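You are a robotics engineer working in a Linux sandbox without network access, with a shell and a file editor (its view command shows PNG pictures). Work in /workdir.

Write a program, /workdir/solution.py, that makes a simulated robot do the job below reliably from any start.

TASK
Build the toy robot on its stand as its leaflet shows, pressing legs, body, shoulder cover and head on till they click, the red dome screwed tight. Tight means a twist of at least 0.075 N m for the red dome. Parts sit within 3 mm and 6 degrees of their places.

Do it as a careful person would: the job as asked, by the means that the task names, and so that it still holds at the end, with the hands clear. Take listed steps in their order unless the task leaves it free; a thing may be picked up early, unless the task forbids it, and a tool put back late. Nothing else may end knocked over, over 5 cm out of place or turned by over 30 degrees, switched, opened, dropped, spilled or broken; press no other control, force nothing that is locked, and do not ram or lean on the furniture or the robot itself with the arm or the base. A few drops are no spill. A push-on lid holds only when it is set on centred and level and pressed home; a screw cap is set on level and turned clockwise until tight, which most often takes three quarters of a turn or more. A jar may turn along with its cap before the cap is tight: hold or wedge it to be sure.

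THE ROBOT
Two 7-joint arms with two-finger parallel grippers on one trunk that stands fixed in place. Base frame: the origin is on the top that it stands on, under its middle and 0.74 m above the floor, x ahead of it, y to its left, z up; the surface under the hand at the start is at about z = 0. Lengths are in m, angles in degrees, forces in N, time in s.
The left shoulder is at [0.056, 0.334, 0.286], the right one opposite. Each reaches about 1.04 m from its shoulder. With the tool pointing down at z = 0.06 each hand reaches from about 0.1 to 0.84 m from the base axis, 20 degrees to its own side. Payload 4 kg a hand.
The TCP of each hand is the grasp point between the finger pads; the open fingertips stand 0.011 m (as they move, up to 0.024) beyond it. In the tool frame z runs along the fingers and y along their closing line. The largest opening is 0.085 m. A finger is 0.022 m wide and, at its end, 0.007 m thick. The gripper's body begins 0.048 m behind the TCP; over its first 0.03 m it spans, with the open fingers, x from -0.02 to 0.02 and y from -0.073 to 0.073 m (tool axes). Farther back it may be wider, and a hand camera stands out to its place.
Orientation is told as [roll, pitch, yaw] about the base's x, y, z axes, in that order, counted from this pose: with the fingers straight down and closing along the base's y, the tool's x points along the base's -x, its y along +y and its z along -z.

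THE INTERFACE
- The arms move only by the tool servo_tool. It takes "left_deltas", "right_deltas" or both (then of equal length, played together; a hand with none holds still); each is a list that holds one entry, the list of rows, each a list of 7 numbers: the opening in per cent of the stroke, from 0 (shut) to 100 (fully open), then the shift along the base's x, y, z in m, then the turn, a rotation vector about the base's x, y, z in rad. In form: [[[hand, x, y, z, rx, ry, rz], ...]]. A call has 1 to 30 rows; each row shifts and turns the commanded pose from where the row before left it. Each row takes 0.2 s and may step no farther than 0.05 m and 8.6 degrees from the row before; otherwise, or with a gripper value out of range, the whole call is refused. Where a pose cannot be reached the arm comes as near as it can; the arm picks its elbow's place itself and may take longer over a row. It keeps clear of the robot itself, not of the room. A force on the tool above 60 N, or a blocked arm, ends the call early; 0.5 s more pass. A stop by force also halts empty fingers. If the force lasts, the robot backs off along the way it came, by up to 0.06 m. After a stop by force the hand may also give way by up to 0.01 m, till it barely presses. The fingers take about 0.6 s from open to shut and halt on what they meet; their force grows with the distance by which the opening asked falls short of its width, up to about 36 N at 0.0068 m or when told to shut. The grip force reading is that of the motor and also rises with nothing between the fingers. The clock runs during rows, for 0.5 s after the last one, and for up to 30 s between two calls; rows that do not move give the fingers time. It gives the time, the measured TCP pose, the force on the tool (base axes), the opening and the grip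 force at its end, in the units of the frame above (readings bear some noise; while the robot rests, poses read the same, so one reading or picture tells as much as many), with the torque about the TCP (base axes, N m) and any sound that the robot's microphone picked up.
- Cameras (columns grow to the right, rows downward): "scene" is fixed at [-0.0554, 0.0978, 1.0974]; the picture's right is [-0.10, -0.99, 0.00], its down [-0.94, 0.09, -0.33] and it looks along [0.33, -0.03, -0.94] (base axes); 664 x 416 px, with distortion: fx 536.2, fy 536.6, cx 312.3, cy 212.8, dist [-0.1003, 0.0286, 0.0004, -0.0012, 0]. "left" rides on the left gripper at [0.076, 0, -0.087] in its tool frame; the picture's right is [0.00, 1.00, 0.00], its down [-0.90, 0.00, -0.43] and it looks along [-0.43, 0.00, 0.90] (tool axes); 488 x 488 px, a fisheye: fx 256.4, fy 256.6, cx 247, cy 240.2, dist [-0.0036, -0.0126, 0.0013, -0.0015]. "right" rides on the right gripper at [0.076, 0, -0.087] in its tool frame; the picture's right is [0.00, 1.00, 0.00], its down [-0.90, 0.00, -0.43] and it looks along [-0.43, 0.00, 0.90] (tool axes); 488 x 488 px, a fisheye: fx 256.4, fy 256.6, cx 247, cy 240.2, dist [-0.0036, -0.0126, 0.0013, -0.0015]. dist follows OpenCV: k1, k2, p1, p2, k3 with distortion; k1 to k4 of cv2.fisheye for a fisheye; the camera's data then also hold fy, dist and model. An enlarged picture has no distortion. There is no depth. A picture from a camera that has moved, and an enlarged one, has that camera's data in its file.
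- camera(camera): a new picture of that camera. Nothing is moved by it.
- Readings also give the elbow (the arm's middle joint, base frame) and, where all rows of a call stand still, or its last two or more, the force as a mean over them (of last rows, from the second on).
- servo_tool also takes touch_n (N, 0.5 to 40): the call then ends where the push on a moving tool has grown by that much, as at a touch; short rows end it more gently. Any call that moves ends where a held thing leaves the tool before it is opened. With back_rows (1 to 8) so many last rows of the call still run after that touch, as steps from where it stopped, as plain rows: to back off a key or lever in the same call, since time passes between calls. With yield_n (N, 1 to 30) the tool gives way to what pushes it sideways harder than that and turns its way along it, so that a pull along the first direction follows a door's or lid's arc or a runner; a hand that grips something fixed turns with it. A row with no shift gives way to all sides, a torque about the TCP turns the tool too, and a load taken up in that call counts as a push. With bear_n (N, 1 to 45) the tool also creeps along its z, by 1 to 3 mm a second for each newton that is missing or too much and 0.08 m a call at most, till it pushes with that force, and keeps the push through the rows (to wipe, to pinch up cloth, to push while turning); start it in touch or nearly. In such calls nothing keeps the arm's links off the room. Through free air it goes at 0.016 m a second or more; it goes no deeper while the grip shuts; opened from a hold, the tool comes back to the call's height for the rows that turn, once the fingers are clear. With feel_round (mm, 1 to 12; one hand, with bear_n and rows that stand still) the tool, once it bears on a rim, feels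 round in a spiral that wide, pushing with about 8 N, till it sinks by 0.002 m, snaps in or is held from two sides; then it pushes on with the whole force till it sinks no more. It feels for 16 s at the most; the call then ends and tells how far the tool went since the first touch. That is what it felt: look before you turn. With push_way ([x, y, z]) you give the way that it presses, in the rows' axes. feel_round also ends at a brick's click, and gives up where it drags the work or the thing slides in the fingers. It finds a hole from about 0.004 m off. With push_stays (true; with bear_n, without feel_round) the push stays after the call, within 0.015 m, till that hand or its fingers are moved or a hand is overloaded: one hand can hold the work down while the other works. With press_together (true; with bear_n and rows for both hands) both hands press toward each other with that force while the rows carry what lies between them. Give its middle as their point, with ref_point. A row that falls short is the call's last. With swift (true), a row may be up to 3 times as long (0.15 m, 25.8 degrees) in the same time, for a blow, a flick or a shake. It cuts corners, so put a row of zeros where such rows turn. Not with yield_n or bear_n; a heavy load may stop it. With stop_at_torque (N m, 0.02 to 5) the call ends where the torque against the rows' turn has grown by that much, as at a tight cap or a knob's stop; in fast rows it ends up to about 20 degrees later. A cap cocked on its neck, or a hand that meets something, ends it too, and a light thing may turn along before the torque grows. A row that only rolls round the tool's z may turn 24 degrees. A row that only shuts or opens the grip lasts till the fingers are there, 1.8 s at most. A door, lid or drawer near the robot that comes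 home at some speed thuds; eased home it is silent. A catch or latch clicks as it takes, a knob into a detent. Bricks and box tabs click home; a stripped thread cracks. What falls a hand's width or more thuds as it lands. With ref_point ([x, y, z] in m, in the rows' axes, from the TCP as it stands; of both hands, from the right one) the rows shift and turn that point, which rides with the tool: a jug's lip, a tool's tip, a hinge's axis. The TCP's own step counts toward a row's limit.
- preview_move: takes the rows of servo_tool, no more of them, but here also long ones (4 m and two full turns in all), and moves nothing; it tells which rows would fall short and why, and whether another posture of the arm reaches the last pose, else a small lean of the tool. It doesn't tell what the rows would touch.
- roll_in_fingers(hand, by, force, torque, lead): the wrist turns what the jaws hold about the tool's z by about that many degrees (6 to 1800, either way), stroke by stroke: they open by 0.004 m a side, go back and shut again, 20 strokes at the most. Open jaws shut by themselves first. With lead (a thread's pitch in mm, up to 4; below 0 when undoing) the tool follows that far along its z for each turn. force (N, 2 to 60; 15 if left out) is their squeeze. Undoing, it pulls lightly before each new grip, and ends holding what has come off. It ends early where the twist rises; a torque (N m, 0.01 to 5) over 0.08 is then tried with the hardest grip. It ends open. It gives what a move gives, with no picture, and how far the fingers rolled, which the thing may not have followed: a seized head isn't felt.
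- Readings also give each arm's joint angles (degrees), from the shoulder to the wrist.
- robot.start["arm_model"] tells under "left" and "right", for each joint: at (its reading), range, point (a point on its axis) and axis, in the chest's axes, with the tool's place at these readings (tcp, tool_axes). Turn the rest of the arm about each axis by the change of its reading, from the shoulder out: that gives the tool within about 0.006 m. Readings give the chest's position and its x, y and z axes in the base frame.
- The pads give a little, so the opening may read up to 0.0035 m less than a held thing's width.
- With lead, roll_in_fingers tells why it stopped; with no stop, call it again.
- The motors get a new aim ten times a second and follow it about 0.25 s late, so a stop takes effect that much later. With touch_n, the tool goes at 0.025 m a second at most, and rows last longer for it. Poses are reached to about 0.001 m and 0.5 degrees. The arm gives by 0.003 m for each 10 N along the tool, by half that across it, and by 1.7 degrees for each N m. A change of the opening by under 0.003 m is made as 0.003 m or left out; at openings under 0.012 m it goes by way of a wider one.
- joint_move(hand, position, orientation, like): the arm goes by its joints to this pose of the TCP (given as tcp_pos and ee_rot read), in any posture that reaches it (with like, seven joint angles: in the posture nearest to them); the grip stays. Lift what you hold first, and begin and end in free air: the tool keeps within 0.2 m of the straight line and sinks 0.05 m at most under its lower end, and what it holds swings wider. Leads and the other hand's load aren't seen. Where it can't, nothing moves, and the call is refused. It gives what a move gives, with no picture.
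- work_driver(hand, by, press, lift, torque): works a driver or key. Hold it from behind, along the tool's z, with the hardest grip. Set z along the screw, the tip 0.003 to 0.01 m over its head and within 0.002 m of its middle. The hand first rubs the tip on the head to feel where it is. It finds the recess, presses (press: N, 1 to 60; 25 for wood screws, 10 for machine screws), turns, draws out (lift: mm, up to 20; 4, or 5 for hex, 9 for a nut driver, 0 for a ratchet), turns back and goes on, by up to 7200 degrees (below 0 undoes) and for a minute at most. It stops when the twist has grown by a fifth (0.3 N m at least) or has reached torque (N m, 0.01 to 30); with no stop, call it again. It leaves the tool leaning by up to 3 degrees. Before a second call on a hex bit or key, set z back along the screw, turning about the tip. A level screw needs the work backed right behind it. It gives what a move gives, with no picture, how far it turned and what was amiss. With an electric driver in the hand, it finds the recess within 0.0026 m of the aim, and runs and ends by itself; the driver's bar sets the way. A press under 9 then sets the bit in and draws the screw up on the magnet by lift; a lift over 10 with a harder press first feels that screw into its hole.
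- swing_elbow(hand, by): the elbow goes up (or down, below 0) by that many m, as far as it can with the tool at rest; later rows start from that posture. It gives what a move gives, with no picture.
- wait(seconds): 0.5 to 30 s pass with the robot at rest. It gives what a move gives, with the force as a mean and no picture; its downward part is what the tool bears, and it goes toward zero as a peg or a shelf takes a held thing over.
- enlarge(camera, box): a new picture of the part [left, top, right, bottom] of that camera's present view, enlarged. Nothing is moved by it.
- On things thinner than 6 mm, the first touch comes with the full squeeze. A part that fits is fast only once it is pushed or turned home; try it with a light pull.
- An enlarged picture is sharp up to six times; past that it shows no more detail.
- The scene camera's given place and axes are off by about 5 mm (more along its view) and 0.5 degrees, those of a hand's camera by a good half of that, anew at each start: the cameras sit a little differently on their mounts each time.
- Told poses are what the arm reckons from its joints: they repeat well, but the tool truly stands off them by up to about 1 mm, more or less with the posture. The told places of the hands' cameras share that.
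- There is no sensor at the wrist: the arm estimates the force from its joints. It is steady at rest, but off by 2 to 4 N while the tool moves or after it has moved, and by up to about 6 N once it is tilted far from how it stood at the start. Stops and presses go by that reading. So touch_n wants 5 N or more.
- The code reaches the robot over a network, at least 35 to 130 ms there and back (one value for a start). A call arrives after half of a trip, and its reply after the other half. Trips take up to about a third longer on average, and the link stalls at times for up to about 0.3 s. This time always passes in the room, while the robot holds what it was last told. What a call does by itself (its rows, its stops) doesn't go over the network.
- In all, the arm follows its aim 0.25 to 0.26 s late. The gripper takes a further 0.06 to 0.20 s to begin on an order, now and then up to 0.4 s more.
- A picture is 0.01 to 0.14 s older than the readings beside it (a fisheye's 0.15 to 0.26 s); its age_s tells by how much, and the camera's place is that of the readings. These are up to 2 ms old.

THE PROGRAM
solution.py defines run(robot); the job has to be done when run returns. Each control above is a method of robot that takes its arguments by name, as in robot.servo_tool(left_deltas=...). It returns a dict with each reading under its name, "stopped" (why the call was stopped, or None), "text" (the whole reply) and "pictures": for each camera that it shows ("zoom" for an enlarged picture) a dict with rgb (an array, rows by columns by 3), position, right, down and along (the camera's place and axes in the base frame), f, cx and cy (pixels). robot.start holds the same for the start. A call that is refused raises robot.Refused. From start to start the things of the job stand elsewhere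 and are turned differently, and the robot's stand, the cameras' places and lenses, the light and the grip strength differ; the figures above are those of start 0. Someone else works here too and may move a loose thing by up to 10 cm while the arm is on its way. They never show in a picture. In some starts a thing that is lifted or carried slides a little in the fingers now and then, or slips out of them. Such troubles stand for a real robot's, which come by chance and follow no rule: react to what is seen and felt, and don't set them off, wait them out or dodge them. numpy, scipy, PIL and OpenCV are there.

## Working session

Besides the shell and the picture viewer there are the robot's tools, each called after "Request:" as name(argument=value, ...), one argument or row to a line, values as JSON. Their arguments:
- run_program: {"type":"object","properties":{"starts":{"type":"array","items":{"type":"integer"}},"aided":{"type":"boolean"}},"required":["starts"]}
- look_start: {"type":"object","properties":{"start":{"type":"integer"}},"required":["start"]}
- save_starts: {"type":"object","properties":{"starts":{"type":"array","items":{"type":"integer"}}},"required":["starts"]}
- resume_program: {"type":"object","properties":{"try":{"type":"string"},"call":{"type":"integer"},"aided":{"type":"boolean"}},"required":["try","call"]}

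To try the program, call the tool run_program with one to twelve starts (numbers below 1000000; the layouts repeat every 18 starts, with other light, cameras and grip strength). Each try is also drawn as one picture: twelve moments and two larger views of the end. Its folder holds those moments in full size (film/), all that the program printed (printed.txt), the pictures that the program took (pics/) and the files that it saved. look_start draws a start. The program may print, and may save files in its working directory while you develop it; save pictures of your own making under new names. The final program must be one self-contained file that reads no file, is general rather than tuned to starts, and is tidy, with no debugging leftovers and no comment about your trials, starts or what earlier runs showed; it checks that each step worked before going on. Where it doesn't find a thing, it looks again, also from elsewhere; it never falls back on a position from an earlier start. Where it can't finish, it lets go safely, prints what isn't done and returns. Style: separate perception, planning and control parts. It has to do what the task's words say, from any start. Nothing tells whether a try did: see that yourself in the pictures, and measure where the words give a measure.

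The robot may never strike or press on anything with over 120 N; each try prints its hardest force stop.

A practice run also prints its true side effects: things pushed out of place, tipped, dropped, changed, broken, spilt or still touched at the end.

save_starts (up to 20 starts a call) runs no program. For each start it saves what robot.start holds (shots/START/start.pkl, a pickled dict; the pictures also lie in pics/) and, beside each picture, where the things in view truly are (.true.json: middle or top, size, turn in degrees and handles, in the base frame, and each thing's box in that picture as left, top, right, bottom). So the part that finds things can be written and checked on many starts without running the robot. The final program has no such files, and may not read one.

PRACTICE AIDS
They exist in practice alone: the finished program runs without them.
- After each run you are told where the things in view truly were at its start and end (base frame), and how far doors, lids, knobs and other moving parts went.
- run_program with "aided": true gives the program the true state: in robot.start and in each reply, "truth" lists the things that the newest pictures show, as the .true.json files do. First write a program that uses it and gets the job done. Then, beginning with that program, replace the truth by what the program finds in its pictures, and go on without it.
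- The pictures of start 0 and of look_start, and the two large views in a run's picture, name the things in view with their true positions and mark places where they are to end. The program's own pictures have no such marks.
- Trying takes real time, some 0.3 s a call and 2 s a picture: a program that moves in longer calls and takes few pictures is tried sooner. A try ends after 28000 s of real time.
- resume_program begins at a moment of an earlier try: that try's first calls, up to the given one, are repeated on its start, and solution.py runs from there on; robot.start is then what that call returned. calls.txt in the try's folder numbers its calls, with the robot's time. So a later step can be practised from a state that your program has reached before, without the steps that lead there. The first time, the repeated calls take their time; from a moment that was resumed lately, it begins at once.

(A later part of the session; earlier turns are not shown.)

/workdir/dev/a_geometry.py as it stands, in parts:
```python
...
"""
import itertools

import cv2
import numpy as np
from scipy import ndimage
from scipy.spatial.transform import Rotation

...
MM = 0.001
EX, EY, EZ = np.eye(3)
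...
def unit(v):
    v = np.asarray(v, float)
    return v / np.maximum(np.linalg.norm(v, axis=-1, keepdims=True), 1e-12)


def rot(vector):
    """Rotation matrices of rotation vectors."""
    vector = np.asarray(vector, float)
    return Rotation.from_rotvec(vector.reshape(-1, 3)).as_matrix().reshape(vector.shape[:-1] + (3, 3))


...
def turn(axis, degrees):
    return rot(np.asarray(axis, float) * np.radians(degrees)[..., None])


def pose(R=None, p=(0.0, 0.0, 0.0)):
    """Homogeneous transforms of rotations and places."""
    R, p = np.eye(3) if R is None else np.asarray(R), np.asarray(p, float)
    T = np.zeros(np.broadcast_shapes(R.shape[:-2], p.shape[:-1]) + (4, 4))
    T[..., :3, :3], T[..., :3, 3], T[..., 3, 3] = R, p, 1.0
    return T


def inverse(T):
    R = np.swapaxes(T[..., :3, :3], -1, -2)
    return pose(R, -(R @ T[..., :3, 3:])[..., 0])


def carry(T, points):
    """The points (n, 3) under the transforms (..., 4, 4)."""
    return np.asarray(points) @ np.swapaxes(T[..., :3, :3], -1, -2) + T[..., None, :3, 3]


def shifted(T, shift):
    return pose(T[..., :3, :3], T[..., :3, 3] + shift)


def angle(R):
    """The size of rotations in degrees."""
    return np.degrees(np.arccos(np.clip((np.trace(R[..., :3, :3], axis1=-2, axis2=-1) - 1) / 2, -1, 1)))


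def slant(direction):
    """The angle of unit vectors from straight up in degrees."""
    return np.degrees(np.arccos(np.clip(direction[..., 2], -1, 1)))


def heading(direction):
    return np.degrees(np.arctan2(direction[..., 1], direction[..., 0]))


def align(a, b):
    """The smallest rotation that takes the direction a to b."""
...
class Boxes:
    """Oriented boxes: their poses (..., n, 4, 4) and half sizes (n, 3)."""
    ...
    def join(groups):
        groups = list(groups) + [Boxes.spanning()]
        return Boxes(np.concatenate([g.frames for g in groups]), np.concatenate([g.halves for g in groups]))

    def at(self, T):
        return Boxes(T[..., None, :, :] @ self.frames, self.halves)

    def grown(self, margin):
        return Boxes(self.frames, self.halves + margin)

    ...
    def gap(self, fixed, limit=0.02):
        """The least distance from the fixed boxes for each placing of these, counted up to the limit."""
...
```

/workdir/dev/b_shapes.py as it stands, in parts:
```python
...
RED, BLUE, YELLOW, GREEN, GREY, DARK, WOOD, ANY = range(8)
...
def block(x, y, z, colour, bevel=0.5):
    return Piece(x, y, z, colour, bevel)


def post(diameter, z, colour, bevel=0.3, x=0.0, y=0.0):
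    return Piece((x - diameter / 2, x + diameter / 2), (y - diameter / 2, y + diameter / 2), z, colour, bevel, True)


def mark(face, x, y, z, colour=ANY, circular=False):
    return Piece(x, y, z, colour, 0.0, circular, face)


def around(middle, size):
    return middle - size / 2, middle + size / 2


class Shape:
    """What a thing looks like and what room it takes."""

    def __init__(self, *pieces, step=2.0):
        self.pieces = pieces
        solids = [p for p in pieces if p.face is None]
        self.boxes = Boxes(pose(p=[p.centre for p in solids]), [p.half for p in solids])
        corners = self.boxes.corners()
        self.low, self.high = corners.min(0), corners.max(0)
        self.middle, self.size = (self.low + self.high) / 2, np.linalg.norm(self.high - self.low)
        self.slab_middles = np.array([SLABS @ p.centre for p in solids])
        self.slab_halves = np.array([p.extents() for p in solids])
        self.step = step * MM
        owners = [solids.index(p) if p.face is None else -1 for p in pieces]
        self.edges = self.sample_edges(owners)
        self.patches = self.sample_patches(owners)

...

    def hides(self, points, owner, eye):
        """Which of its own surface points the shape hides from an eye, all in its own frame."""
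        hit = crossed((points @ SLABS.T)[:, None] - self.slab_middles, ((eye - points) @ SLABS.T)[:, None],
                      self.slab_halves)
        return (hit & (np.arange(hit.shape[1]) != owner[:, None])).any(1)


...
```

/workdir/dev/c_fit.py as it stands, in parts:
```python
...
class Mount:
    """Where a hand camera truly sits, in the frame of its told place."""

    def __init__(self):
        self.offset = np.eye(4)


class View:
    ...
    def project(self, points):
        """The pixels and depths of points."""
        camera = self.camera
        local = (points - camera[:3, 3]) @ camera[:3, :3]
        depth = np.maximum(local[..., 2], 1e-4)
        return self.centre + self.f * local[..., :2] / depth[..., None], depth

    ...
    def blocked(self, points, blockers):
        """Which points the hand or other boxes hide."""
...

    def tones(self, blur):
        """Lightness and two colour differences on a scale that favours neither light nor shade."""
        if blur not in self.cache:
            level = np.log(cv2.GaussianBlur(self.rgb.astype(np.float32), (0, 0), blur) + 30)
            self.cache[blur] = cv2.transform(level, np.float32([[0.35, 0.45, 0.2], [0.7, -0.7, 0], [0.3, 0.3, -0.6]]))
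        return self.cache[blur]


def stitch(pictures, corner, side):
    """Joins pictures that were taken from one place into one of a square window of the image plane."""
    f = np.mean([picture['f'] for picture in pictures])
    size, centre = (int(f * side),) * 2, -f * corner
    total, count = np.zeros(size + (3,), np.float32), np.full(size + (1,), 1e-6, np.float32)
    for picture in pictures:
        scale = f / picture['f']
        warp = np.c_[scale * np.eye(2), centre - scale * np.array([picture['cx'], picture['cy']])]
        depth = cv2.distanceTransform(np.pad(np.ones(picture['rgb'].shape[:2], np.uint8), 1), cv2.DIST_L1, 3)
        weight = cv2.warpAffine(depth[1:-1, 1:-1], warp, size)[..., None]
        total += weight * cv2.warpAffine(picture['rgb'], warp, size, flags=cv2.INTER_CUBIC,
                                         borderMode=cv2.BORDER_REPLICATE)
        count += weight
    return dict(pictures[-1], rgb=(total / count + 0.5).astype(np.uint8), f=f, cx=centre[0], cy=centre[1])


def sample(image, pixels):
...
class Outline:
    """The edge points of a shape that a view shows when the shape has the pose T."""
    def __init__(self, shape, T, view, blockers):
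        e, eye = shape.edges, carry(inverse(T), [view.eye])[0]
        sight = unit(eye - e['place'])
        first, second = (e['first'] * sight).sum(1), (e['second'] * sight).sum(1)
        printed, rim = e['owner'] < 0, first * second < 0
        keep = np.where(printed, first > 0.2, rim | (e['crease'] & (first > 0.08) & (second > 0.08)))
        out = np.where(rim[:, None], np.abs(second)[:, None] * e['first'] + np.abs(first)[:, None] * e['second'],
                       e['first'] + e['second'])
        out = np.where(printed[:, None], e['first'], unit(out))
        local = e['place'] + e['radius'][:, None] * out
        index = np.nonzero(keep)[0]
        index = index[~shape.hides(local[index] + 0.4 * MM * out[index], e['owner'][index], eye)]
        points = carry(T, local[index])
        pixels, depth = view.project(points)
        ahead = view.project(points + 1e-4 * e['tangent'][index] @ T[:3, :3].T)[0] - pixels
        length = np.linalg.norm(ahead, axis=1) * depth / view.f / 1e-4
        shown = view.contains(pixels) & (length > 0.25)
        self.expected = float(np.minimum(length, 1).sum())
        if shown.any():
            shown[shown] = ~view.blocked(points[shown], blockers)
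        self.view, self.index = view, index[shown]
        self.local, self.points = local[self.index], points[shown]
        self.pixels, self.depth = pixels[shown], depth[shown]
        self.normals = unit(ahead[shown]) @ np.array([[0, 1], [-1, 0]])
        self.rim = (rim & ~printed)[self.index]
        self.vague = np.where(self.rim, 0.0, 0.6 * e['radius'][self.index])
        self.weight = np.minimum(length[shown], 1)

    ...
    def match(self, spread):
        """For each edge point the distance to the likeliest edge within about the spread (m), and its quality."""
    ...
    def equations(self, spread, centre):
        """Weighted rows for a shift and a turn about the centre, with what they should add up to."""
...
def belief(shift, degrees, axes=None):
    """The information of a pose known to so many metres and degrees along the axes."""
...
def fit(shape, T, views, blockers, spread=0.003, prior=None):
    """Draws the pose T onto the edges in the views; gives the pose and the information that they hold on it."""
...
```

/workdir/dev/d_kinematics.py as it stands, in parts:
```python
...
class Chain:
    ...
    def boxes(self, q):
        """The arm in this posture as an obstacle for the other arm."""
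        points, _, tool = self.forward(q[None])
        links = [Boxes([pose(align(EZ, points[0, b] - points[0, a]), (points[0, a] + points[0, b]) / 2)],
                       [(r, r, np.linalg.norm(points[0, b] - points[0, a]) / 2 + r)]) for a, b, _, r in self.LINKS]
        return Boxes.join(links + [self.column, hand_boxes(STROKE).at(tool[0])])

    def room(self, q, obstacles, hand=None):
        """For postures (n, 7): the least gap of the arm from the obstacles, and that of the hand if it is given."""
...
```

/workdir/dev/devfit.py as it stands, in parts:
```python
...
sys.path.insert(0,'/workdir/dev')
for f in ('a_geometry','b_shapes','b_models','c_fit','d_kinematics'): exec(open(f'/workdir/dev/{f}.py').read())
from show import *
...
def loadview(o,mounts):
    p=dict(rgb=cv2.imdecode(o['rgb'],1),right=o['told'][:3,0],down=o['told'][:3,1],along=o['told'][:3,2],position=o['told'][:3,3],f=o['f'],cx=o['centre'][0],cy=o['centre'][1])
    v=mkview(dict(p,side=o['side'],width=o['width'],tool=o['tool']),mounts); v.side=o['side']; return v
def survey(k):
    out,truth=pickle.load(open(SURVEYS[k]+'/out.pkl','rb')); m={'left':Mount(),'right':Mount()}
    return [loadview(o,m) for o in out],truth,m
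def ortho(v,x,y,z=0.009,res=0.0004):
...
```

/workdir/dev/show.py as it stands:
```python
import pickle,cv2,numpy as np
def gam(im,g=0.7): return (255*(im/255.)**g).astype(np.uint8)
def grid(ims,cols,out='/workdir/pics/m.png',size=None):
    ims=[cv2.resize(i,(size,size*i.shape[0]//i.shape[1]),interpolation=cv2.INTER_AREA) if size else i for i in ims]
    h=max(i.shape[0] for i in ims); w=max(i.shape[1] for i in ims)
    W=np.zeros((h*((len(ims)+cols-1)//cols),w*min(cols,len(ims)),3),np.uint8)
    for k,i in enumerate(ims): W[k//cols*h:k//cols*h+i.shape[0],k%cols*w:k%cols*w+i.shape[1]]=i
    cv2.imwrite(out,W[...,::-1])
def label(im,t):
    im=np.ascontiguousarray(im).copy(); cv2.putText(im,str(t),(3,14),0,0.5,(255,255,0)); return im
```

```bash
cd /workdir/dev; python3 - <<'E'
s=open('a_geometry.py').read()
s=s.replace("from scipy import ndimage\n","from scipy.spatial import ConvexHull\n")
open('a_geometry.py','w').write(s)
s=open('b_shapes.py').read()
s=s.replace('''    """What a thing looks like and what room it takes."""

    def __init__(self, *pieces, step=2.0):
        self.pieces = pieces
''','''    """What a thing looks like and what room it takes; so many turns about z leave it alike, 0 if it is round."""

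    def __init__(self, *pieces, step=2.0, turns=1):
        self.pieces, self.turns = pieces, turns
''')
s=s.replace('''    def hides(self, points, owner, eye):''','''    def silhouette(self, eye):
        """The edge points that an eye sees: their numbers, their places, and whether they lie on a rim."""
        e = self.edges
        sight = unit(eye - e['place'])
        first, second = (e['first'] * sight).sum(1), (e['second'] * sight).sum(1)
        printed, rim = e['owner'] < 0, first * second < 0
        keep = np.where(printed, first > 0.2, rim | (e['crease'] & (first > 0.08) & (second > 0.08)))
        out = np.where(rim[:, None], np.abs(second)[:, None] * e['first'] + np.abs(first)[:, None] * e['second'],
                       e['first'] + e['second'])
        out = np.where(printed[:, None], e['first'], unit(out))
        places = e['place'] + e['radius'][:, None] * out
        index = np.nonzero(keep)[0]
        index = index[~self.hides(places[index] + 0.4 * MM * out[index], e['owner'][index], eye)]
        return index, places[index], (rim & ~printed)[index]

    def facing(self, eye):
        """The numbers of the surface patches that an eye sees, and how squarely it sees them."""
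        p = self.patches
        square = (unit(eye - p['place']) * p['normal']).sum(1)
        index = np.nonzero(square > 0.15)[0]
        index = index[~self.hides(p['place'][index] + 0.4 * MM * p['normal'][index], p['owner'][index], eye)]
        return index, square[index]

    @functools.cached_property
    def rests(self):
        """The poses in which it lies on a level top above the origin, with the tilt (degrees) that would tip it."""
        hull, found = ConvexHull(self.boxes.corners()), []
        volumes = self.boxes.halves.prod(1)
        weight = volumes @ self.boxes.frames[:, :3, 3] / volumes.sum()
        for plane in np.unique(hull.equations.round(6), axis=0):
            R = align(plane[:3], -EZ)
            points = (hull.points - weight) @ R.T
            height = -points[:, 2].min()
            margin = -ConvexHull(points[points[:, 2] < 0.2 * MM - height, :2]).equations[:, 2].max()
            spin = abs(plane[2]) < 0.99 and any(abs(T[2, 2] - R[2, 2]) < 0.1 for T, _ in found)
            twin = spin and (self.turns in (0, 4) or self.turns == 2 and any(
                np.allclose(T[2, :2], -R[2, :2], atol=0.1) for T, _ in found))
            if margin > 0.05 * height and not twin and all(T[2, :3] @ R[2] < 0.99 for T, _ in found):
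                found.append((pose(R, height * EZ - R @ weight), np.degrees(np.arctan(margin / height))))
        return found

    def likenesses(self, step=30):
        """The turns about its own z that leave it alike."""
        return pose(turn(EZ, np.arange(0, 360, 360 / self.turns if self.turns else step)))

    def hides(self, points, owner, eye):''')
open('b_shapes.py','w').write(s)
s=open('a_geometry.py').read()
s=s.replace("import itertools\n","import functools\nimport itertools\n")
open('a_geometry.py','w').write(s)
s=open('c_fit.py').read()
a=s.index("        e, eye = shape.edges, carry(inverse(T)"); b=s.index("        pixels, depth = view.project(points)\n        ahead")
s=s[:a]+'''        e = shape.edges
        index, local, rim = shape.silhouette(carry(inverse(T), [view.eye])[0])
        points = carry(T, local)
'''+s[b:]
s=s.replace("self.local, self.points = local[self.index], points[shown]","self.local, self.points = local[shown], points[shown]")
s=s.replace('''        self.rim = (rim & ~printed)[self.index]
        self.vague = np.where(self.rim, 0.0,''','''        self.vague = np.where(rim[shown], 0.0,''')
open('c_fit.py','w').write(s)
E
cat > b_models.py <<'E'


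def holder(x, y, size, top, hole=None, circular=False):
    """A wooden holder on a board, with the hole in its top."""
    pieces = [block(around(x, size[0]), around(y, size[1]), (9, top), WOOD, 0.3)]
    return pieces + ([mark(EZ, around(x, hole[0]), around(y, hole[1]), (top, top), circular=circular)] if hole else [])


SIDES = (-1, 1)
SHAPES = {
    'stand': Shape(block(150, 110, (0, 18), DARK), *[mark(EZ, around(s * 25, 33.2), 57.2, (18, 18)) for s in SIDES],
                   mark(-EY, 80, (-55, -55), (3, 15), YELLOW), step=3.0),
    'foot': Shape(block(32, 56, (0, 9), RED, 0.8), block(32, (-8, 26), (9, 24), RED),
                  block(30, (-26, -9), (6, 15), RED, 2.5), mark(EZ, 13.2, around(8, 13.2), (24, 24))),
    'leg': Shape(block(21, 21, (11, 51), GREY, 1.5), block(12, 12, (0, 11), GREY, 1.0), post(10, (51, 62), GREY, 0.8),
                 *[block(22, 22, around(z, 2), DARK, 0.3) for z in (26, 31, 36)], turns=4),
    'hip': Shape(block(78, 34, (0, 18), RED, 0.8), block(30, 16, (18, 28), RED, 0.8),
                 *[mark(-EZ, around(s * 25, 11), 11, (0, 0), circular=True) for s in SIDES], turns=2),
    'body': Shape(block(70, 50, (0, 62), BLUE, 0.3), block(12, (-17.6, -10.4), (62, 70), BLUE, 0.8),
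                  *[block((s * 35, s * 53), 22, (30, 50), BLUE) for s in SIDES],
                  *[block((s * 22.5, s * 25.5), (-31, -25), (10, 38), BLUE, 0.3) for s in SIDES],
                  *[block((s * 18.5, s * 22.5), (-31, -29), (10, 38), BLUE, 0.3) for s in SIDES],
                  block(51, (-31, -25), (7, 10), BLUE, 0.3),
                  *[mark(EZ, around(s * 45.2, 8.8), 9.2, (50, 50)) for s in SIDES],
                  *[mark(EZ, around(s * 17.5, 15), around(7, 15), (62, 62), circular=True) for s in SIDES],
                  mark(-EZ, 31, 17, (0, 0)), step=2.5),
    'battery': Shape(post(14, (0, 36), GREEN), post(14, (36, 48.5), ANY), post(5.5, (48.5, 50), ANY), step=1.5,
                     turns=0),
    'panel': Shape(block(44, (-3, 0), (0, 50), YELLOW, 0.8), block(28, (-18, -3), (29, 49), DARK, 1.0)),
    'cover': Shape(block(70, 50, (0, 20), BLUE, 0.3), block(14, 14, (20, 42), GREY, 0.8),
                   mark(-EY, 40, (-25, -25), (5, 15), YELLOW), step=2.5),
    'arm': Shape(block(16, 16, (18, 72), GREY, 1.5), block((-10, 24), 21, (72, 90), RED, 2.5),
                 block(around(17, 8), 8, (58, 72), RED, 0.8), block(12, 24, (13.5, 18), RED, 1.0),
                 *[block(12, (s * 7.5, s * 12), (0, 13.5), RED, 1.0) for s in SIDES],
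                 *[block(17, 17, around(z, 1.6), DARK, 0.3) for z in (41, 46)]),
    'collar': Shape(post(36, (0, 10), YELLOW, 0.2), mark(EZ, 21, 21, (10, 10), circular=True),
                    mark(-EZ, 21, 21, (0, 0), circular=True), turns=0),
    'head': Shape(block(56, 42, (0, 40), GREY, 0.8), post(5, (40, 48.5), ANY, 0.8),
                  *[mark(EZ, around(s * 21.7, 6), 6, (40, 40), circular=True) for s in SIDES],
                  *[mark(-EY, around(s * 12, 12), (-21, -21), around(24.7, 12), YELLOW, True) for s in SIDES],
                  mark(-EY, 28, (-21, -21), (6.3, 13.4)), step=2.5),
    'dome': Shape(post(23, (0, 12), RED), post(21, (12, 25), RED, 9.5), step=1.5, turns=0),
    'antenna': Shape(post(8, (10, 42), YELLOW), post(5, (0, 10), YELLOW), post(12, (42, 52), YELLOW, 3.5), step=1.5,
                     turns=0),
    'slot board': Shape(block(230, 260, (0, 9), WOOD, 0.3), *holder(-75, 70, (18, 60), 26.5, (3.8, 45.4)),
                        *[p for y in (-100, -40) for p in holder(10, y, (28, 28), 23, (13.2, 13.2))],
                        *[p for y in (55, 105) for p in holder(-5, y, (26, 26), 26, (15.2, 15.2), True)], step=4.0),
    'post board': Shape(block(230, 260, (0, 9), WOOD, 0.3), *holder(85, 70, (18, 18), 23), *holder(50, 0, (18, 18), 23),
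                        *[p for x in (0, 80) for p in holder(x, -83, (22, 18.5), 85, (9, 9))], step=4.0),
    'leaflet': Shape(block(418, (0, 4), (0, 296), GREY, 0.3),
                     *[mark(-EY, around(x, 79), (0, 0), (6.3, 92)) for x in range(-160, 161, 80)], step=8.0),
}
E
cat > c_search.py <<'E'


# ======================================================================================================================
# Perception: the search for a shape's pose
# ======================================================================================================================

CHART_F, BEARINGS, UNKNOWN = 360.0, 8, 0.3


def ramp(value, low, high):
    return np.clip((value - low) / (high - low), 0, 1)


def colour_maps(rgb):
    """For each colour, how well each pixel of a picture without colour cast agrees with it."""
    r, g, b = np.moveaxis(rgb, -1, 0)
    across, up = r - (g + b) / 2, 0.866 * (g - b)
    hue, light = np.degrees(np.arctan2(up, across)), rgb.max(-1)
    strength = np.hypot(across, up) / (light + 20)

    def band(middle, width):
        return ramp(np.abs((hue - middle + 180) % 360 - 180), width + 8, width)

    plain = ramp(strength, 0.3, 0.15)
    dull = np.maximum(plain, 0.8 * band(110, 45) * ramp(light, 110, 70))
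    return np.array([band(0, 14) * ramp(strength, 0.12, 0.3), band(215, 25) * ramp(strength, 0.1, 0.25),
                     band(50, 10) * ramp(strength, 0.35, 0.55), band(125, 35) * ramp(strength, 0.08, 0.22), dull,
                     dull * ramp(light, 150, 100), band(36, 10) * ramp(strength, 0.15, 0.28),
                     np.full(hue.shape, 0.7)], np.float32)


class Chart:
    """A view at a coarse scale, as maps of colours and of the nearness to edges of each bearing."""

    def __init__(self, view):
        scale = CHART_F / view.f
        rgb = cv2.resize(view.rgb, None, fx=scale, fy=scale, interpolation=cv2.INTER_AREA).astype(np.float32)
        self.centre, self.size = np.float32((view.centre + 0.5) * scale - 0.5), np.array(rgb.shape[1::-1])
        tones = tones_of(rgb, 0.6)
        across, down = (cv2.Sobel(tones, -1, *order, scale=0.25) for order in ((1, 0), (0, 1)))
        steps = [np.linalg.norm(np.cos(a) * down - np.sin(a) * across, axis=2)
                 for a in np.arange(BEARINGS) * np.pi / BEARINGS]
        edges = []
        for k, step in enumerate(steps):
            step = np.maximum(step - 1.2 * steps[k - BEARINGS // 2] - 0.015, 0)
            step *= ramp(step / (cv2.dilate(step, np.ones((3, 3))) + 1e-6), 0.5, 0.9)
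            near = step = step / (step + 0.06)
            for share in (0.8, 0.55, 0.3, 0.12):
                step = cv2.dilate(step, np.uint8([[0, 1, 0], [1, 1, 1], [0, 1, 0]]))
                near = np.maximum(near, share * step)
            edges.append(near)
        edges = np.maximum(np.array(edges) - 0.5 * np.min(edges, 0), 0)
        self.hidden = np.pad(np.zeros(self.size[::-1] - 2, np.uint8), 1, constant_values=1)
        for corners in view.hand.corners().reshape(-1, 8, 3):
            pixels = np.clip((view.project(corners)[0] + 0.5) * scale, -5000, 5000)
            cv2.fillConvexPoly(self.hidden, cv2.convexHull(pixels.astype(np.int32)), 1)
        maps = np.concatenate([edges, colour_maps(cv2.GaussianBlur(rgb, (0, 0), 0.6) / view.mount.cast)])
        self.maps = (255 * np.where(self.hidden, UNKNOWN, maps)).astype(np.uint8).ravel()

    def cells(self, plane):
        """The cells of points of the image plane."""
        u = np.clip(plane[..., 0] * CHART_F + (self.centre[0] + 0.5), 0, self.size[0] - 1).astype(np.int32)
        v = np.clip(plane[..., 1] * CHART_F + (self.centre[1] + 0.5), 0, self.size[1] - 1).astype(np.int32)
        return v * int(self.size[0]) + u

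    def read(self, layer, cells):
        return self.maps[cells + self.hidden.size * np.asarray(layer, np.int32)] * np.float32(1 / 255)


def cells_of(view, points):
    """The cells of the view's chart on which points fall, and which of them the view shows."""
    cells = view.chart.cells((view.project(points)[0] - view.centre) / view.f)
    return cells, view.chart.hidden.ravel()[cells] == 0


class Sketches:
    """A few edge points and patches of a shape for each way of looking at it."""

    COUNT, EDGES, PATCHES = 150, 64, 20

    def __init__(self, shape):
        height, bearing = np.linspace(-1, 1, self.COUNT), np.arange(self.COUNT) * np.pi * (3 - np.sqrt(5))
        ways = np.c_[np.sqrt(1 - height ** 2)[:, None] * np.c_[np.cos(bearing), np.sin(bearing)], height]
        rows, self.ways = [], np.float32(ways.T)
        for way in ways:
            eye = shape.middle + 0.35 * way
            index, places, rim = shape.silhouette(eye)
            tangents = shape.edges['tangent'][index]
            edges = self.spread(np.linalg.norm(np.cross(tangents, way), axis=1) * (0.6 + 0.4 * rim), self.EDGES)
            index, square = shape.facing(eye)
            patches = index[self.spread(square, self.PATCHES)] if len(index) else np.zeros(self.PATCHES, int)
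            rows.append((places[edges], tangents[edges], shape.patches['place'][patches],
                         shape.patches['colour'][patches]))
        self.places, self.tangents, self.patches, self.colours = (np.float32(column) for column in zip(*rows))

    @staticmethod
    def spread(weights, count):
        """Picks by weight in such an order that the first few are spread evenly, too."""
        shares = (0.3 + np.arange(count) * (np.sqrt(5) - 1) / 2) % 1
        return np.searchsorted(np.cumsum(weights), shares * weights.sum())


sketches_of = functools.cache(Sketches)


def resemblance(shape, T, views, detail=1.0, most=4):
    """How well the shape at each of the poses agrees with the edges and colours in its nearest views."""
    sketches, centres = sketches_of(shape), carry(T, [shape.middle])[:, 0]
    distances = np.array([np.where(cells_of(view, centres)[1], np.linalg.norm(centres - view.eye, axis=1), np.inf)
                          for view in views])
    used = np.isfinite(distances) & (distances <= np.sort(distances, 0)[min(most, len(views)) - 1])
    edges, patches = int(detail * Sketches.EDGES), int(detail * Sketches.PATCHES)
    total = np.zeros(len(T))
    for view, chosen in zip(views, used):
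        for rows in np.array_split(np.nonzero(chosen)[0], chosen.sum() // 2000 + 1):
            seen = np.float32(inverse(view.camera) @ T[rows])
            R, p = np.ascontiguousarray(seen[:, :3, :3].transpose(0, 2, 1)), seen[:, None, :3, 3]
            aspect = ((-(R * p).sum(2) - np.float32(shape.middle)) @ sketches.ways).argmax(1)
            points, tangents = sketches.places[aspect, :edges] @ R + p, sketches.tangents[aspect, :edges] @ R
            plane = points[..., :2] / points[..., 2:]
            along = tangents[..., :2] - plane * tangents[..., 2:]
            bearing = np.rint(np.arctan2(along[..., 1], along[..., 0]) * (BEARINGS / np.pi)).astype(np.int32) % BEARINGS
            points = sketches.patches[aspect, :patches] @ R + p
            colours = view.chart.read(BEARINGS + sketches.colours[aspect, :patches],
                                      view.chart.cells(points[..., :2] / points[..., 2:]))
            total[rows] += view.chart.read(bearing, view.chart.cells(plane)).mean(1) * (0.25 + 0.75 * colours.mean(1))
    return (total + 0.1) / (used.sum(0) + 0.5)


def jiggled(shape, T, shift, degrees, random, level=False):
    """The poses, each shifted and turned about the shape's middle at random; level ones stay level."""
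    centres = carry(T, [shape.middle])[..., 0, :]
    size = random.uniform(0.15, 1.3, centres.shape[:-1] + (2,))
    R = rot(random.normal(size=centres.shape) * np.radians(degrees) * size[..., :1] * (EZ if level else 1))
    moved = centres + random.normal(size=centres.shape) * shift * size[..., 1:] * (1 - EZ if level else 1)
    return pose(R, moved - (R @ centres[..., None])[..., 0]) @ T


def anneal(shape, T, rate, random, level, rounds=10, tries=20):
    """Lets each pose climb to the best rating near it; gives the poses and ratings, the best first."""
    rows = np.arange(len(T))
    for shift in np.geomspace(0.004, 0.0009, rounds):
        trials = np.repeat(T[:, None], tries, 1)
        trials[:, 1:] = jiggled(shape, trials[:, 1:], shift, np.degrees(2.4 * shift / shape.size), random, level)
        ratings = rate(trials.reshape(-1, 4, 4)).reshape(len(T), tries)
        T, best = trials[rows, ratings.argmax(1)], ratings.max(1)
    order = np.argsort(-best)
    return T[order], best[order]


def apart(shape, T, others):
    """How far the shape at the pose T is from lying as at each of the other poses (m)."""
    probes = np.array([shape.low, shape.high, (shape.low[0], shape.high[1], shape.high[2])])
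    if not shape.turns:
        probes = probes * EZ
    mine = carry(T @ shape.likenesses(360), probes)
    return np.linalg.norm(carry(others, probes)[..., None, :, :] - mine, axis=-1).max(-1).min(-1)


def distinct(shape, T, count, gap, crowd):
    """The first poses that differ by the gap, with at most a crowd of them on one spot."""
    centres, kept = carry(T, [shape.middle])[:, 0], []
    left = np.ones(len(T), bool)
    while left.any() and len(kept) < count:
        kept.append(left.argmax())
        near = np.linalg.norm(centres - centres[kept[-1]], axis=1) < 0.35 * shape.size
        if near[kept].sum() < crowd:
            near[near] = apart(shape, T[kept[-1]], T[near]) < gap
        left &= ~near
    return T[kept]


def lookalikes(shape, T):
    """The poses in which the shape's main piece fills about the same room."""
    main = shape.pieces[0]
    pivot = shape.middle if main.circular else main.centre
    turns = Rotation.create_group('O').as_matrix()
    turns = turns[(np.abs(np.log(np.abs(turns) @ main.half / main.half)) < 0.15).all(1)]
    return distinct(shape, T @ pose(turns, pivot - turns @ pivot), 8, 0.003, 8)


def evidence(shape, T, views, blockers):
    """The share of the expected edges and colours that the views show, and the sum of what speaks for the pose."""
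    found = expected = coloured = faces = 0.0
    for view in views:
        outline = Outline(shape, T, view, blockers)
        if len(outline) > 3:
            found += outline.match(0.0005)[1] @ outline.weight
            expected += outline.weight.sum()
            index, square = shape.facing(carry(inverse(T), [view.eye])[0])
            if len(index):
                points = carry(T, shape.patches['place'][index])
                cells, shown = cells_of(view, points)
                square = square * (shown & ~view.blocked(points, blockers))
                coloured += view.chart.read(BEARINGS + shape.patches['colour'][index], cells) @ square
                faces += square.sum()
    share = found / (expected + 8) * (0.25 + 0.75 * (coloured + 0.5) / (faces + 0.5))
    return share, (found - 0.3 * expected - 2.0 * (faces - coloured)) * shape.step
E
python3 - <<'E'
s=open('/workdir/dev/c_fit.py').read()
s=s.replace('''    """Where a hand camera truly sits, in the frame of its told place."""

    def __init__(self):
        self.offset = np.eye(4)
''','''    """Where a hand camera truly sits, in the frame of its told place, and the colour cast of its pictures."""

    def __init__(self):
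        self.offset, self.cast = np.eye(4), np.ones(3, np.float32)
''')
a=s.index("    def tones(self, blur):"); b=s.index("def stitch(")
s=s[:a]+'''    def tones(self, blur):
        if blur not in self.cache:
            self.cache[blur] = tones_of(self.rgb, blur)
        return self.cache[blur]

    @functools.cached_property
    def chart(self):
        return Chart(self)


def tones_of(rgb, blur):
    """Lightness and two colour differences on a scale that favours neither light nor shade."""
    level = np.log(cv2.GaussianBlur(rgb.astype(np.float32), (0, 0), blur) + 30)
    return cv2.transform(level, np.float32([[0.35, 0.45, 0.2], [0.7, -0.7, 0], [0.3, 0.3, -0.6]]))


def colour_cast(views):
    """The tint of the table top, which fills most of the views."""
    pixels = np.concatenate([view.rgb[::8, ::8].reshape(-1, 3) for view in views]).astype(np.float32) + 1
    tints = pixels / pixels.mean(1, keepdims=True)
    return np.median(tints[(np.abs(tints - 1).max(1) < 0.2) & (pixels.mean(1) > 90)], 0)


'''+s[b:]
open('/workdir/dev/c_fit.py','w').write(s)
s=open('/workdir/dev/devfit.py').read()
s=s.replace("'c_fit','d_kinematics'","'c_fit','c_search','d_kinematics'")
s=s.replace("    return [loadview(o,m) for o in out],truth,m","    vs=[loadview(o,m) for o in out]\n    for s in m: m[s].cast=colour_cast([v for v in vs if v.side==s])\n    return vs,truth,m")
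open('/workdir/dev/devfit.py','w').write(s)
E
cat > /tmp/a.py <<'E'
exec(open('/workdir/dev/devfit.py').read())
for k,s in SHAPES.items():
    if 'board' not in k and k!='leaflet': print(k,[(T[2,:3].round(2).tolist(),round(m)) for T,m in s.rests])
pal=np.array([(255,0,0),(0,0,255),(255,255,0),(0,255,0),(150,150,150),(0,0,0),(200,120,60)],float)
ims=[]
for st,i in ((0,10),(2,13),(26,7),(31,5)):
    vs,truth,m=survey(st); v=vs[i]; t=time.time(); c=v.chart; print(time.time()-t,[x.cast for x in m.values()])
    M=c.maps.reshape(-1,*c.hidden.shape)/255.
    col=M[8:15]*np.array([1,1,1,.8,.5,.55,.9])[:,None,None]
    ims+=[cv2.resize(v.rgb,tuple(c.size)),(pal[col.argmax(0)]*M[8:15].max(0)[...,None]).astype(np.uint8),(M[[0,2,5]].transpose(1,2,0)*255).astype(np.uint8)]
grid([ims[3*i+j] for j in range(3) for i in range(4)],4,size=400)
E
python3 /tmp/a.py
```

```text
stand [([1.0, 0.0, 0.0], 7), ([-0.0, 1.0, 0.0], 9), ([0.0, 0.0, 1.0], 81), ([-0.0, 0.0, -1.0], 81), ([-0.0, -1.0, 0.0], 9), ([-1.0, 0.0, 0.0], 7)]
foot [([1.0, 0.0, 0.0], 33), ([0.0, 0.0, 1.0], 57), ([-0.0, 0.0, -1.0], 36), ([0.0, -0.99, -0.13], 11), ([-1.0, 0.0, 0.0], 33)]
leg [([1.0, 0.0, 0.0], 26), ([0.0, 0.0, 1.0], 11), ([-0.0, 0.0, -1.0], 9)]
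hip [([1.0, 0.0, 0.0], 11), ([-0.0, 1.0, 0.0], 24), ([-0.0, 0.74, -0.67], 18), ([0.0, 0.0, 1.0], 59), ([-0.0, 0.0, -1.0], 24)]
body [([0.86, -0.0, 0.51], 11), ([0.0, 1.0, 0.0], 12), ([0.0, 0.0, 1.0], 38), ([0.0, -0.22, -0.98], 25), ([-0.0, -1.0, 0.0], 50), ([-0.86, 0.0, 0.51], 11)]
battery [([1.0, 0.0, 0.0], 45), ([0.0, 0.0, 1.0], 16), ([-0.0, 0.0, -1.0], 6)]
panel [([0.88, 0.47, -0.0], 11), ([0.0, 1.0, 0.0], 19), ([-0.0, 0.89, 0.46], 9), ([-0.0, 0.07, -1.0], 24), ([-0.0, -1.0, 0.0], 69), ([-0.88, 0.47, -0.0], 11)]
cover [([1.0, 0.0, 0.0], 14), ([0.62, 0.0, -0.79], 23), ([-0.0, 1.0, 0.0], 19), ([-0.0, 0.77, -0.63], 20), ([0.0, 0.0, 1.0], 66), ([-0.0, 0.0, -1.0], 13), ([0.0, -0.77, -0.63], 20), ([-0.0, -1.0, 0.0], 19), ([-0.62, 0.0, -0.79], 23), ([-1.0, 0.0, 0.0], 14)]
arm [([1.0, -0.0, 0.04], 37), ([0.0, 1.0, -0.02], 46), ([-0.0, 0.0, -1.0], 18), ([-0.0, -1.0, -0.02], 46), ([-0.97, 0.0, 0.25], 15)]
collar [([1.0, 0.0, 0.0], 16), ([0.0, 0.0, 1.0], 74), ([-0.0, 0.0, -1.0], 74)]
head [([1.0, 0.0, 0.0], 35), ([0.32, 0.0, -0.95], 12), ([-0.0, 1.0, 0.0], 44), ([-0.0, 0.42, -0.91], 19), ([0.0, 0.0, 1.0], 46), ([-0.0, 0.0, -1.0], 5), ([0.0, -0.42, -0.91], 19), ([-0.0, -1.0, 0.0], 44), ([-0.32, 0.0, -0.95], 12), ([-1.0, 0.0, 0.0], 35)]
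dome [([1.0, 0.0, -0.08], 4), ([0.0, 0.0, 1.0], 44), ([-0.0, 0.0, -1.0], 39)]
antenna [([1.0, -0.0, 0.06], 45), ([0.0, 0.0, 1.0], 4), ([-0.0, 0.0, -1.0], 17)]
0.1984565258026123 [array([1.09, 1.01, 0.9 ], dtype=float32), array([1.04, 1.03, 0.93], dtype=float32)]
0.11646914482116699 [array([1.11, 0.99, 0.9 ], dtype=float32), array([1.02, 1.03, 0.95], dtype=float32)]
0.11678028106689453 [array([1.09, 1.  , 0.9 ], dtype=float32), array([0.99, 1.03, 0.98], dtype=float32)]
0.12572717666625977 [array([1.03, 1.  , 0.96], dtype=float32), array([1.01, 1.01, 0.99], dtype=float32)]
```

View /workdir/pics/m.png

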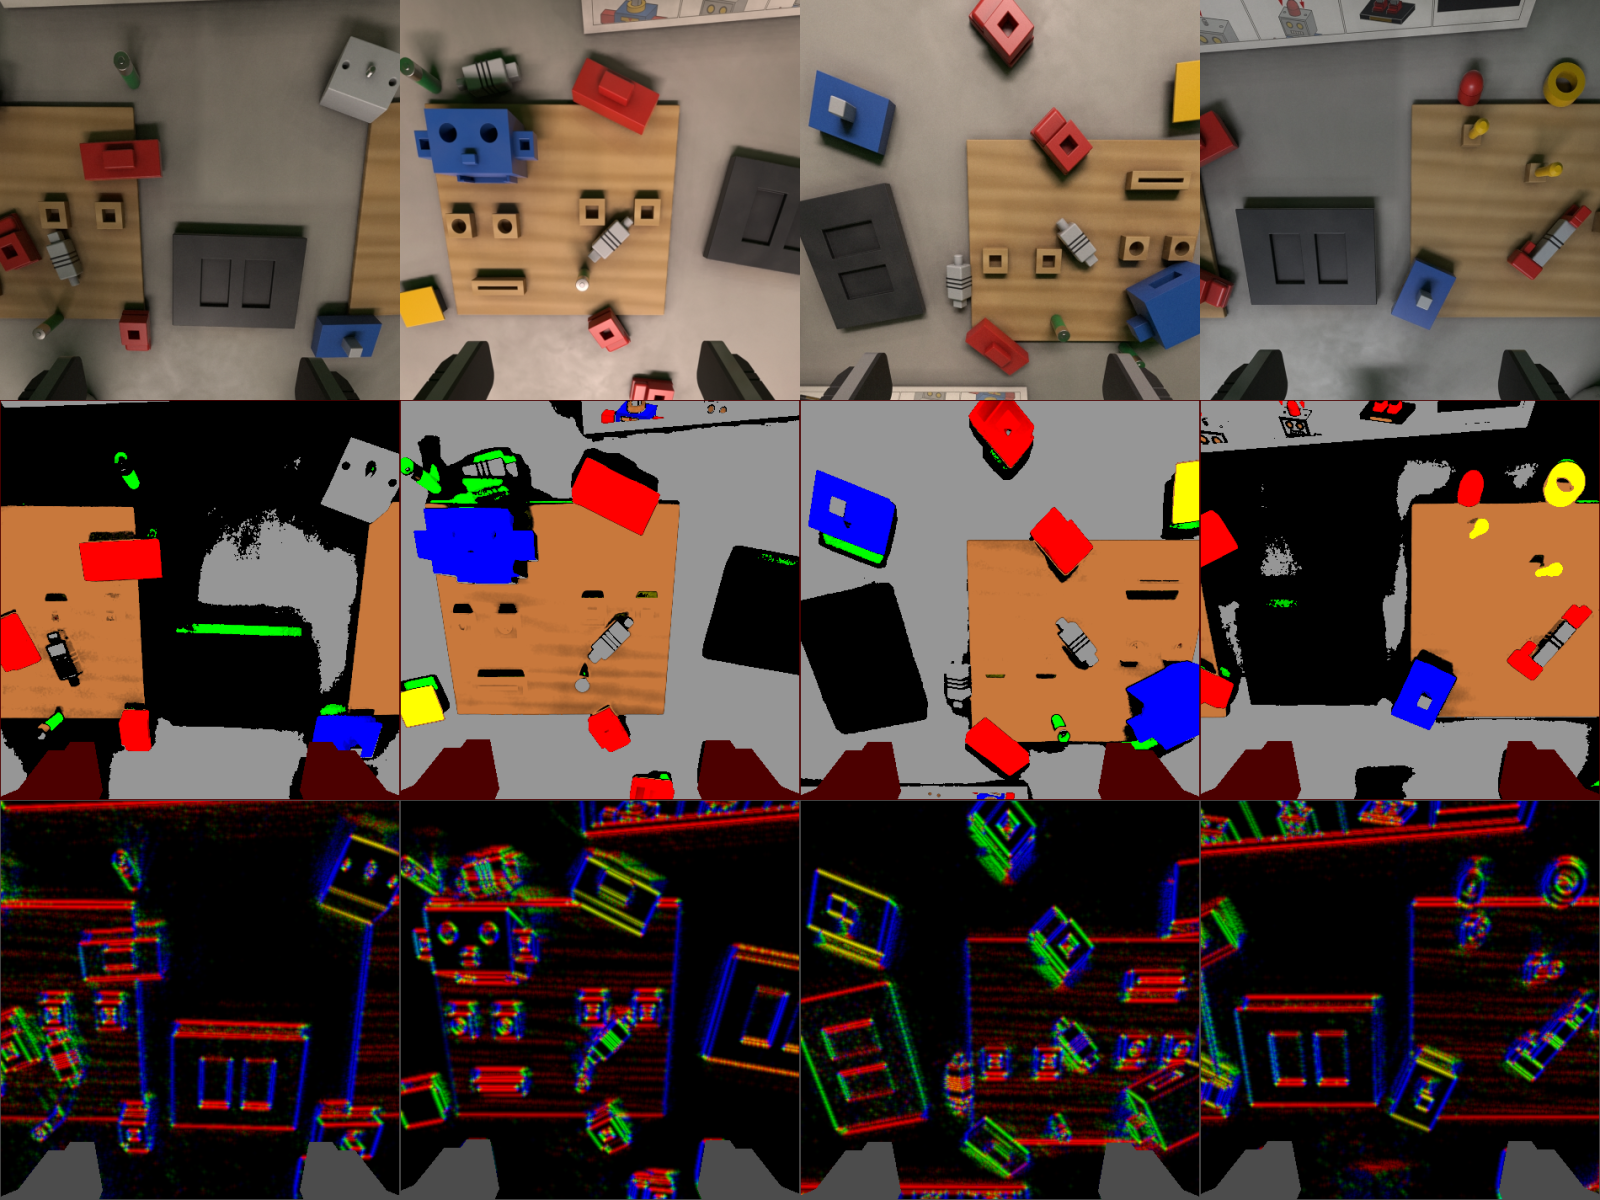

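```bash
cd /workdir/dev; cat >> c_search.py <<'E'


class Thing:
    """A thing of some kind, where it is believed to be."""

    def __init__(self, kind, T, share=1.0):
        self.kind, self.shape, self.pose, self.share = kind, SHAPES[kind], T, share

    @property
    def boxes(self):
        return self.shape.boxes.at(self.pose)

    @property
    def middle(self):
        return carry(self.pose, [self.shape.middle])[0]


def boxes_of(things):
    return Boxes.join(thing.boxes for thing in things)


def grid(low, high, pitch):
    """Points on the table between two corners."""
    x, y = np.meshgrid(np.arange(low[0], high[0], pitch), np.arange(low[1], high[1], pitch))
    return np.stack([x, y, 0 * x], -1).reshape(-1, 3)


def top_heights(points, fixed):
    """The heights of the highest of the upright boxes over each point, or of the table."""
    tops = fixed.frames[:, 2, 3] + fixed.halves[:, 2]
    over = fixed.grown(EZ).distances(points) < 0
    return np.max(over * tops, -1, initial=0.0)


def tinted(views, points, colour):
    """The share of the views that show this colour at each point."""
    total, count = np.zeros(len(points)), np.zeros(len(points))
    for view in views:
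        cells, shown = cells_of(view, points)
        total, count = total + shown * view.chart.read(BEARINGS + colour, cells), count + shown
    return total / np.maximum(count, 1)


def busy(views, points, radius):
    """How clearly edges of crossing bearings lie within the radius of each point."""
    best = np.zeros(len(points))
    for view in views:
        cells, shown = cells_of(view, points)
        size = 2 * int(radius * CHART_F / view.eye[2]) + 1
        layers = view.chart.maps.reshape(-1, *view.chart.hidden.shape)[:BEARINGS] * (1 - view.chart.hidden)
        near = np.array([cv2.dilate(cv2.blur(layer, (5, 5)), np.ones((size, size))) for layer in layers])
        best = np.maximum(best, shown * np.minimum(near, np.roll(near, BEARINGS // 2, 0)).max(0).ravel()[cells] / 255)
    return best


def guesses(kind, views, low, high, others, random, budget):
    """Poses in which a thing of this kind could lie between two corners of the table, going by its colour."""
    shape = SHAPES[kind]
    spots = grid(low, high, 0.004 if kind not in FURNISHINGS else 0.008)
    if kind in FURNISHINGS:
        spots = spots[tinted(views, spots, shape.pieces[0].colour) > 0.5]
        count = budget // 3 if len(spots) else 0
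        rest, yaws, spread = FURNISHINGS[kind]
        turned = turn(EZ, random.choice(yaws, count) + random.uniform(-spread, spread, count))
        return pose(turned, spots[random.integers(max(len(spots), 1), size=count)]) @ rest
    boards = Boxes.join(Boxes(b.boxes.frames[:1], b.boxes.halves[:1]) for b in others if 'board' in b.kind)
    reach = 0.3 * shape.size * (kind == 'collar')
    spots = spots[np.max([tinted(views, spots + (x, y, z), shape.pieces[0].colour) for z in (0.015, 0.035)
                          for x, y in {(0, 0), (reach, 0), (0, reach)}], 0) > 0.3]
    spots = spots[busy(views, spots + 0.015 * EZ, 0.4 * shape.size) > 0.25]
    spots = spots[boxes_of(others).distances(spots + 0.02 * EZ).min(1, initial=1.0) > 0]
    rests, margins = (np.array(column) for column in zip(*shape.rests))
    odds = (np.minimum(margins, 40) + 10) * np.where(rests[:, 2, 2] > 0.99, 3, 1)
    count = min(budget, 250 * len(spots))
    spots = spots[random.integers(max(len(spots), 1), size=count)] + random.uniform(-0.002, 0.002, (count, 3)) * (1 - EZ)
    leans = rot(random.normal(size=(count, 3)) * (0.22, 0.22, 0) * (random.random((count, 1)) < 0.5))
    T = pose(turn(EZ, random.uniform(0, 360, count)) @ leans, spots) @ rests[random.choice(len(rests), count,
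                                                                                            p=odds / odds.sum())]
    lowest = carry(T, shape.hull)[..., 2].min(1)
    floor = top_heights(spots, boards) * np.where(angle(leans) > 4, random.random(count), 1)
    return shifted(T, (floor - lowest)[:, None] * EZ)


def resting(kind):
    """What is known beforehand of the pose of a thing of this kind that is roughly placed."""
    return belief((0.01, 0.01, 0.0005), (0.1, 0.1, 10.0)) if kind in FURNISHINGS else belief(0.01, 15.0)


def best_fits(kind, T, views, others, random, count, chains):
    """Refines the likeliest of the poses; gives things that neither overlap each other nor the others."""
    shape, level, blockers = SHAPES[kind], kind in FURNISHINGS, boxes_of(others)
    cores = Boxes.join(thing.boxes for thing in others if thing.kind != 'leaflet')

    def rate(poses, detail=1.0, most=4):
        lowest = carry(poses, shape.hull)[..., 2].min(1)
        return resemblance(shape, poses, views, detail, most) * ramp(lowest, -0.012, -0.003)

    def free(poses, boxes):
        return shape.boxes.at(poses).gap(boxes, 0.001) > -0.004

    for detail, most, keep in ((0.3, 1, 50 * chains), (1.0, 4, 15 * chains)):
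        T = T[np.argsort(-rate(T, detail, most))[:keep]] if len(T) else T
    T = distinct(shape, T[free(T, cores)], chains, 0.012, 10)
    if not len(T):
        return []
    T = distinct(shape, anneal(shape, T, rate, random, level, 8, 14)[0], 3 * count + 3, 0.008, 3)
    T = np.concatenate([lookalikes(shape, each) for each in T])
    T = T[(T[:, 2, 2] > 0.8) & (T[:, 1, 0] < 0 if kind == 'leaflet' else True)] if level else T
    fits = []
    for each in distinct(shape, anneal(shape, T, rate, random, level)[0], 4 * count + 4, 0.004, 5):
        near = [view for view in views if cells_of(view, carry(each, shape.hull))[1].any()]
        each = fit(shape, each, near, blockers, 0.002, resting(kind))[0]
        fits.append((evidence(shape, each, near, blockers), each))
    found, best = [], max(share for (share, _), _ in fits)
    for (share, _), each in sorted(fits, key=lambda entry: -entry[0][1]):
        if share > CREDIBLE and len(found) < count and free(each, Boxes.join([cores, boxes_of(found)])):
            found.append(Thing(kind, each, share))
    return found


def seek(kind, views, low, high, others, random, count=1, effort=1):
    """Finds up to so many things of a kind between two corners of the table."""
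    T = guesses(kind, views, low, high, others, random, 60000 * effort)
    return best_fits(kind, T, views, others, random, count, 60 * effort + 30 * count)
E
cat >> b_models.py <<'E'
# Things that stand level on the table: their pose when unturned, their usual turns and how far these may be off.
FURNISHINGS = {'post board': (pose(), (0, 90, 180, 270), 6), 'slot board': (pose(), (0, 90, 180, 270), 6),
               'stand': (pose(), (0,), 180), 'leaflet': (pose(turn(EX, -30.0), (0, 0, 0.007)), (-90,), 8)}
COUNTS = {'body': 1, 'cover': 1, 'hip': 1, 'head': 1, 'arm': 2, 'foot': 2, 'panel': 1, 'leg': 2, 'collar': 1, 'dome': 1,
          'battery': 2, 'antenna': 2}
E
python3 - <<'E'
s=open('b_shapes.py').read()
s=s.replace("        self.low, self.high = corners.min(0), corners.max(0)\n","        self.low, self.high, self.hull = corners.min(0), corners.max(0), corners[ConvexHull(corners).vertices]\n")
s=s.replace("ConvexHull(self.boxes.corners()), []","ConvexHull(self.hull), []")
open('b_shapes.py','w').write(s)
s=open('c_search.py').read()
s=s.replace("CHART_F, BEARINGS, UNKNOWN = 360.0, 8, 0.3","CHART_F, BEARINGS, UNKNOWN, CREDIBLE = 360.0, 8, 0.3, 0.2")
open('c_search.py','w').write(s)
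E
cat > t_detect.py <<'E'
import os; os.environ['OMP_NUM_THREADS']=os.environ['OPENBLAS_NUM_THREADS']='1'
exec(open('/workdir/dev/devfit.py').read()); cv2.setNumThreads(1)
NAME={'stand':'robot stand','foot':'robot foot','hip':'robot hip block','battery':'green battery','panel':'robot chest panel','arm':'robot arm','collar':'robot collar','antenna':'robot antenna','leg':'robot leg','body':'robot body','cover':'robot shoulder cover','head':'robot head','dome':'red dome'}
def check(th,truth):
    ts=[t for t in truth if t['name']==NAME.get(th.kind) or th.kind=='dome' and 'dome' in t['name']]
    if not ts: return f'{th.kind}:{th.share:.2f}'
    t=min(ts,key=lambda t:np.linalg.norm(th.middle-t['centre'])); d=np.linalg.norm(th.middle-t['centre'])*1000; dt=slant(th.pose[:3,2])-t['tilt']
    dy=(heading(th.pose[:3,0])-t['yaw']+180)%360-180; n=th.shape.turns
    dy=0 if not n or (th.kind=='leg' and t['tilt']>45) else (dy+180/n)%(360/n)-180/n
    if t['tilt']>45 and th.pose[2,0]**2>.5: dy=0
    bad=d>5 or abs(dt)>6 or abs(dy)>6
    return f"{th.kind}:{th.share:.2f}"+(f"!!(d{d:.0f} t{dt:.0f} y{dy:.0f})" if bad else '')
if __name__=='__main__':
  for st in map(int,sys.argv[1:]):
    vs,truth,m=survey(st); rnd=np.random.default_rng(1); things=[]; t0=time.time(); msg=[]
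    lo,hi=(0.02,-0.55),(0.56,1.05)
    for kind,n in list({k:1 for k in FURNISHINGS}.items())+list(COUNTS.items()):
        t=time.time()
        f=seek(kind,vs,(0.42,lo[1]+.2) if kind=='leaflet' else lo,(0.56,hi[1]-.2) if kind=='leaflet' else hi,things,rnd,n); things+=f
        msg+=[check(x,truth) for x in f]+[f'{kind}:MISSING!!']*(n-len(f)); msg[-1]+=f'[{time.time()-t:.0f}]'
        if kind=='stand' and len(things)==3:
            y=[x.middle[1] for x in things]; lo,hi=(0.02,min(y)-.26),(0.56,max(y)+.26)
            its=[[x.kind,x.pose,vs] for x in things]
    print(st,f'{time.time()-t0:.0f}s',' '.join(msg),flush=True)
    pickle.dump([(x.kind,x.pose,x.share) for x in things],open(f'/tmp/det{st}.pkl','wb'))
E
(timeout 500 python3 t_detect.py 0 2 & timeout 500 python3 t_detect.py 1 31; wait)
```

```text
Traceback (most recent call last):
  File "/workdir/dev/t_detect.py", line 19, in <module>
    f=seek(kind,vs,(0.42,lo[1]+.2) if kind=='leaflet' else lo,(0.56,hi[1]-.2) if kind=='leaflet' else hi,things,rnd,n); things+=f
  File "<string>", line 321, in seek
  File "<string>", line 257, in guesses
  File "/workdir/dev/show.py", line 5, in grid
    h=max(i.shape[0] for i in ims); w=max(i.shape[1] for i in ims)
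  File "/workdir/dev/show.py", line 5, in <genexpr>
    h=max(i.shape[0] for i in ims); w=max(i.shape[1] for i in ims)
          ^^^^^^^
AttributeError: 'float' object has no attribute 'shape'
Traceback (most recent call last):
  File "/workdir/dev/t_detect.py", line 19, in <module>
    f=seek(kind,vs,(0.42,lo[1]+.2) if kind=='leaflet' else lo,(0.56,hi[1]-.2) if kind=='leaflet' else hi,things,rnd,n); things+=f
  File "<string>", line 321, in seek
  File "<string>", line 257, in guesses
  File "/workdir/dev/show.py", line 5, in grid
    h=max(i.shape[0] for i in ims); w=max(i.shape[1] for i in ims)
  File "/workdir/dev/show.py", line 5, in <genexpr>
    h=max(i.shape[0] for i in ims); w=max(i.shape[1] for i in ims)
          ^^^^^^^
AttributeError: 'float' object has no attribute 'shape'
```

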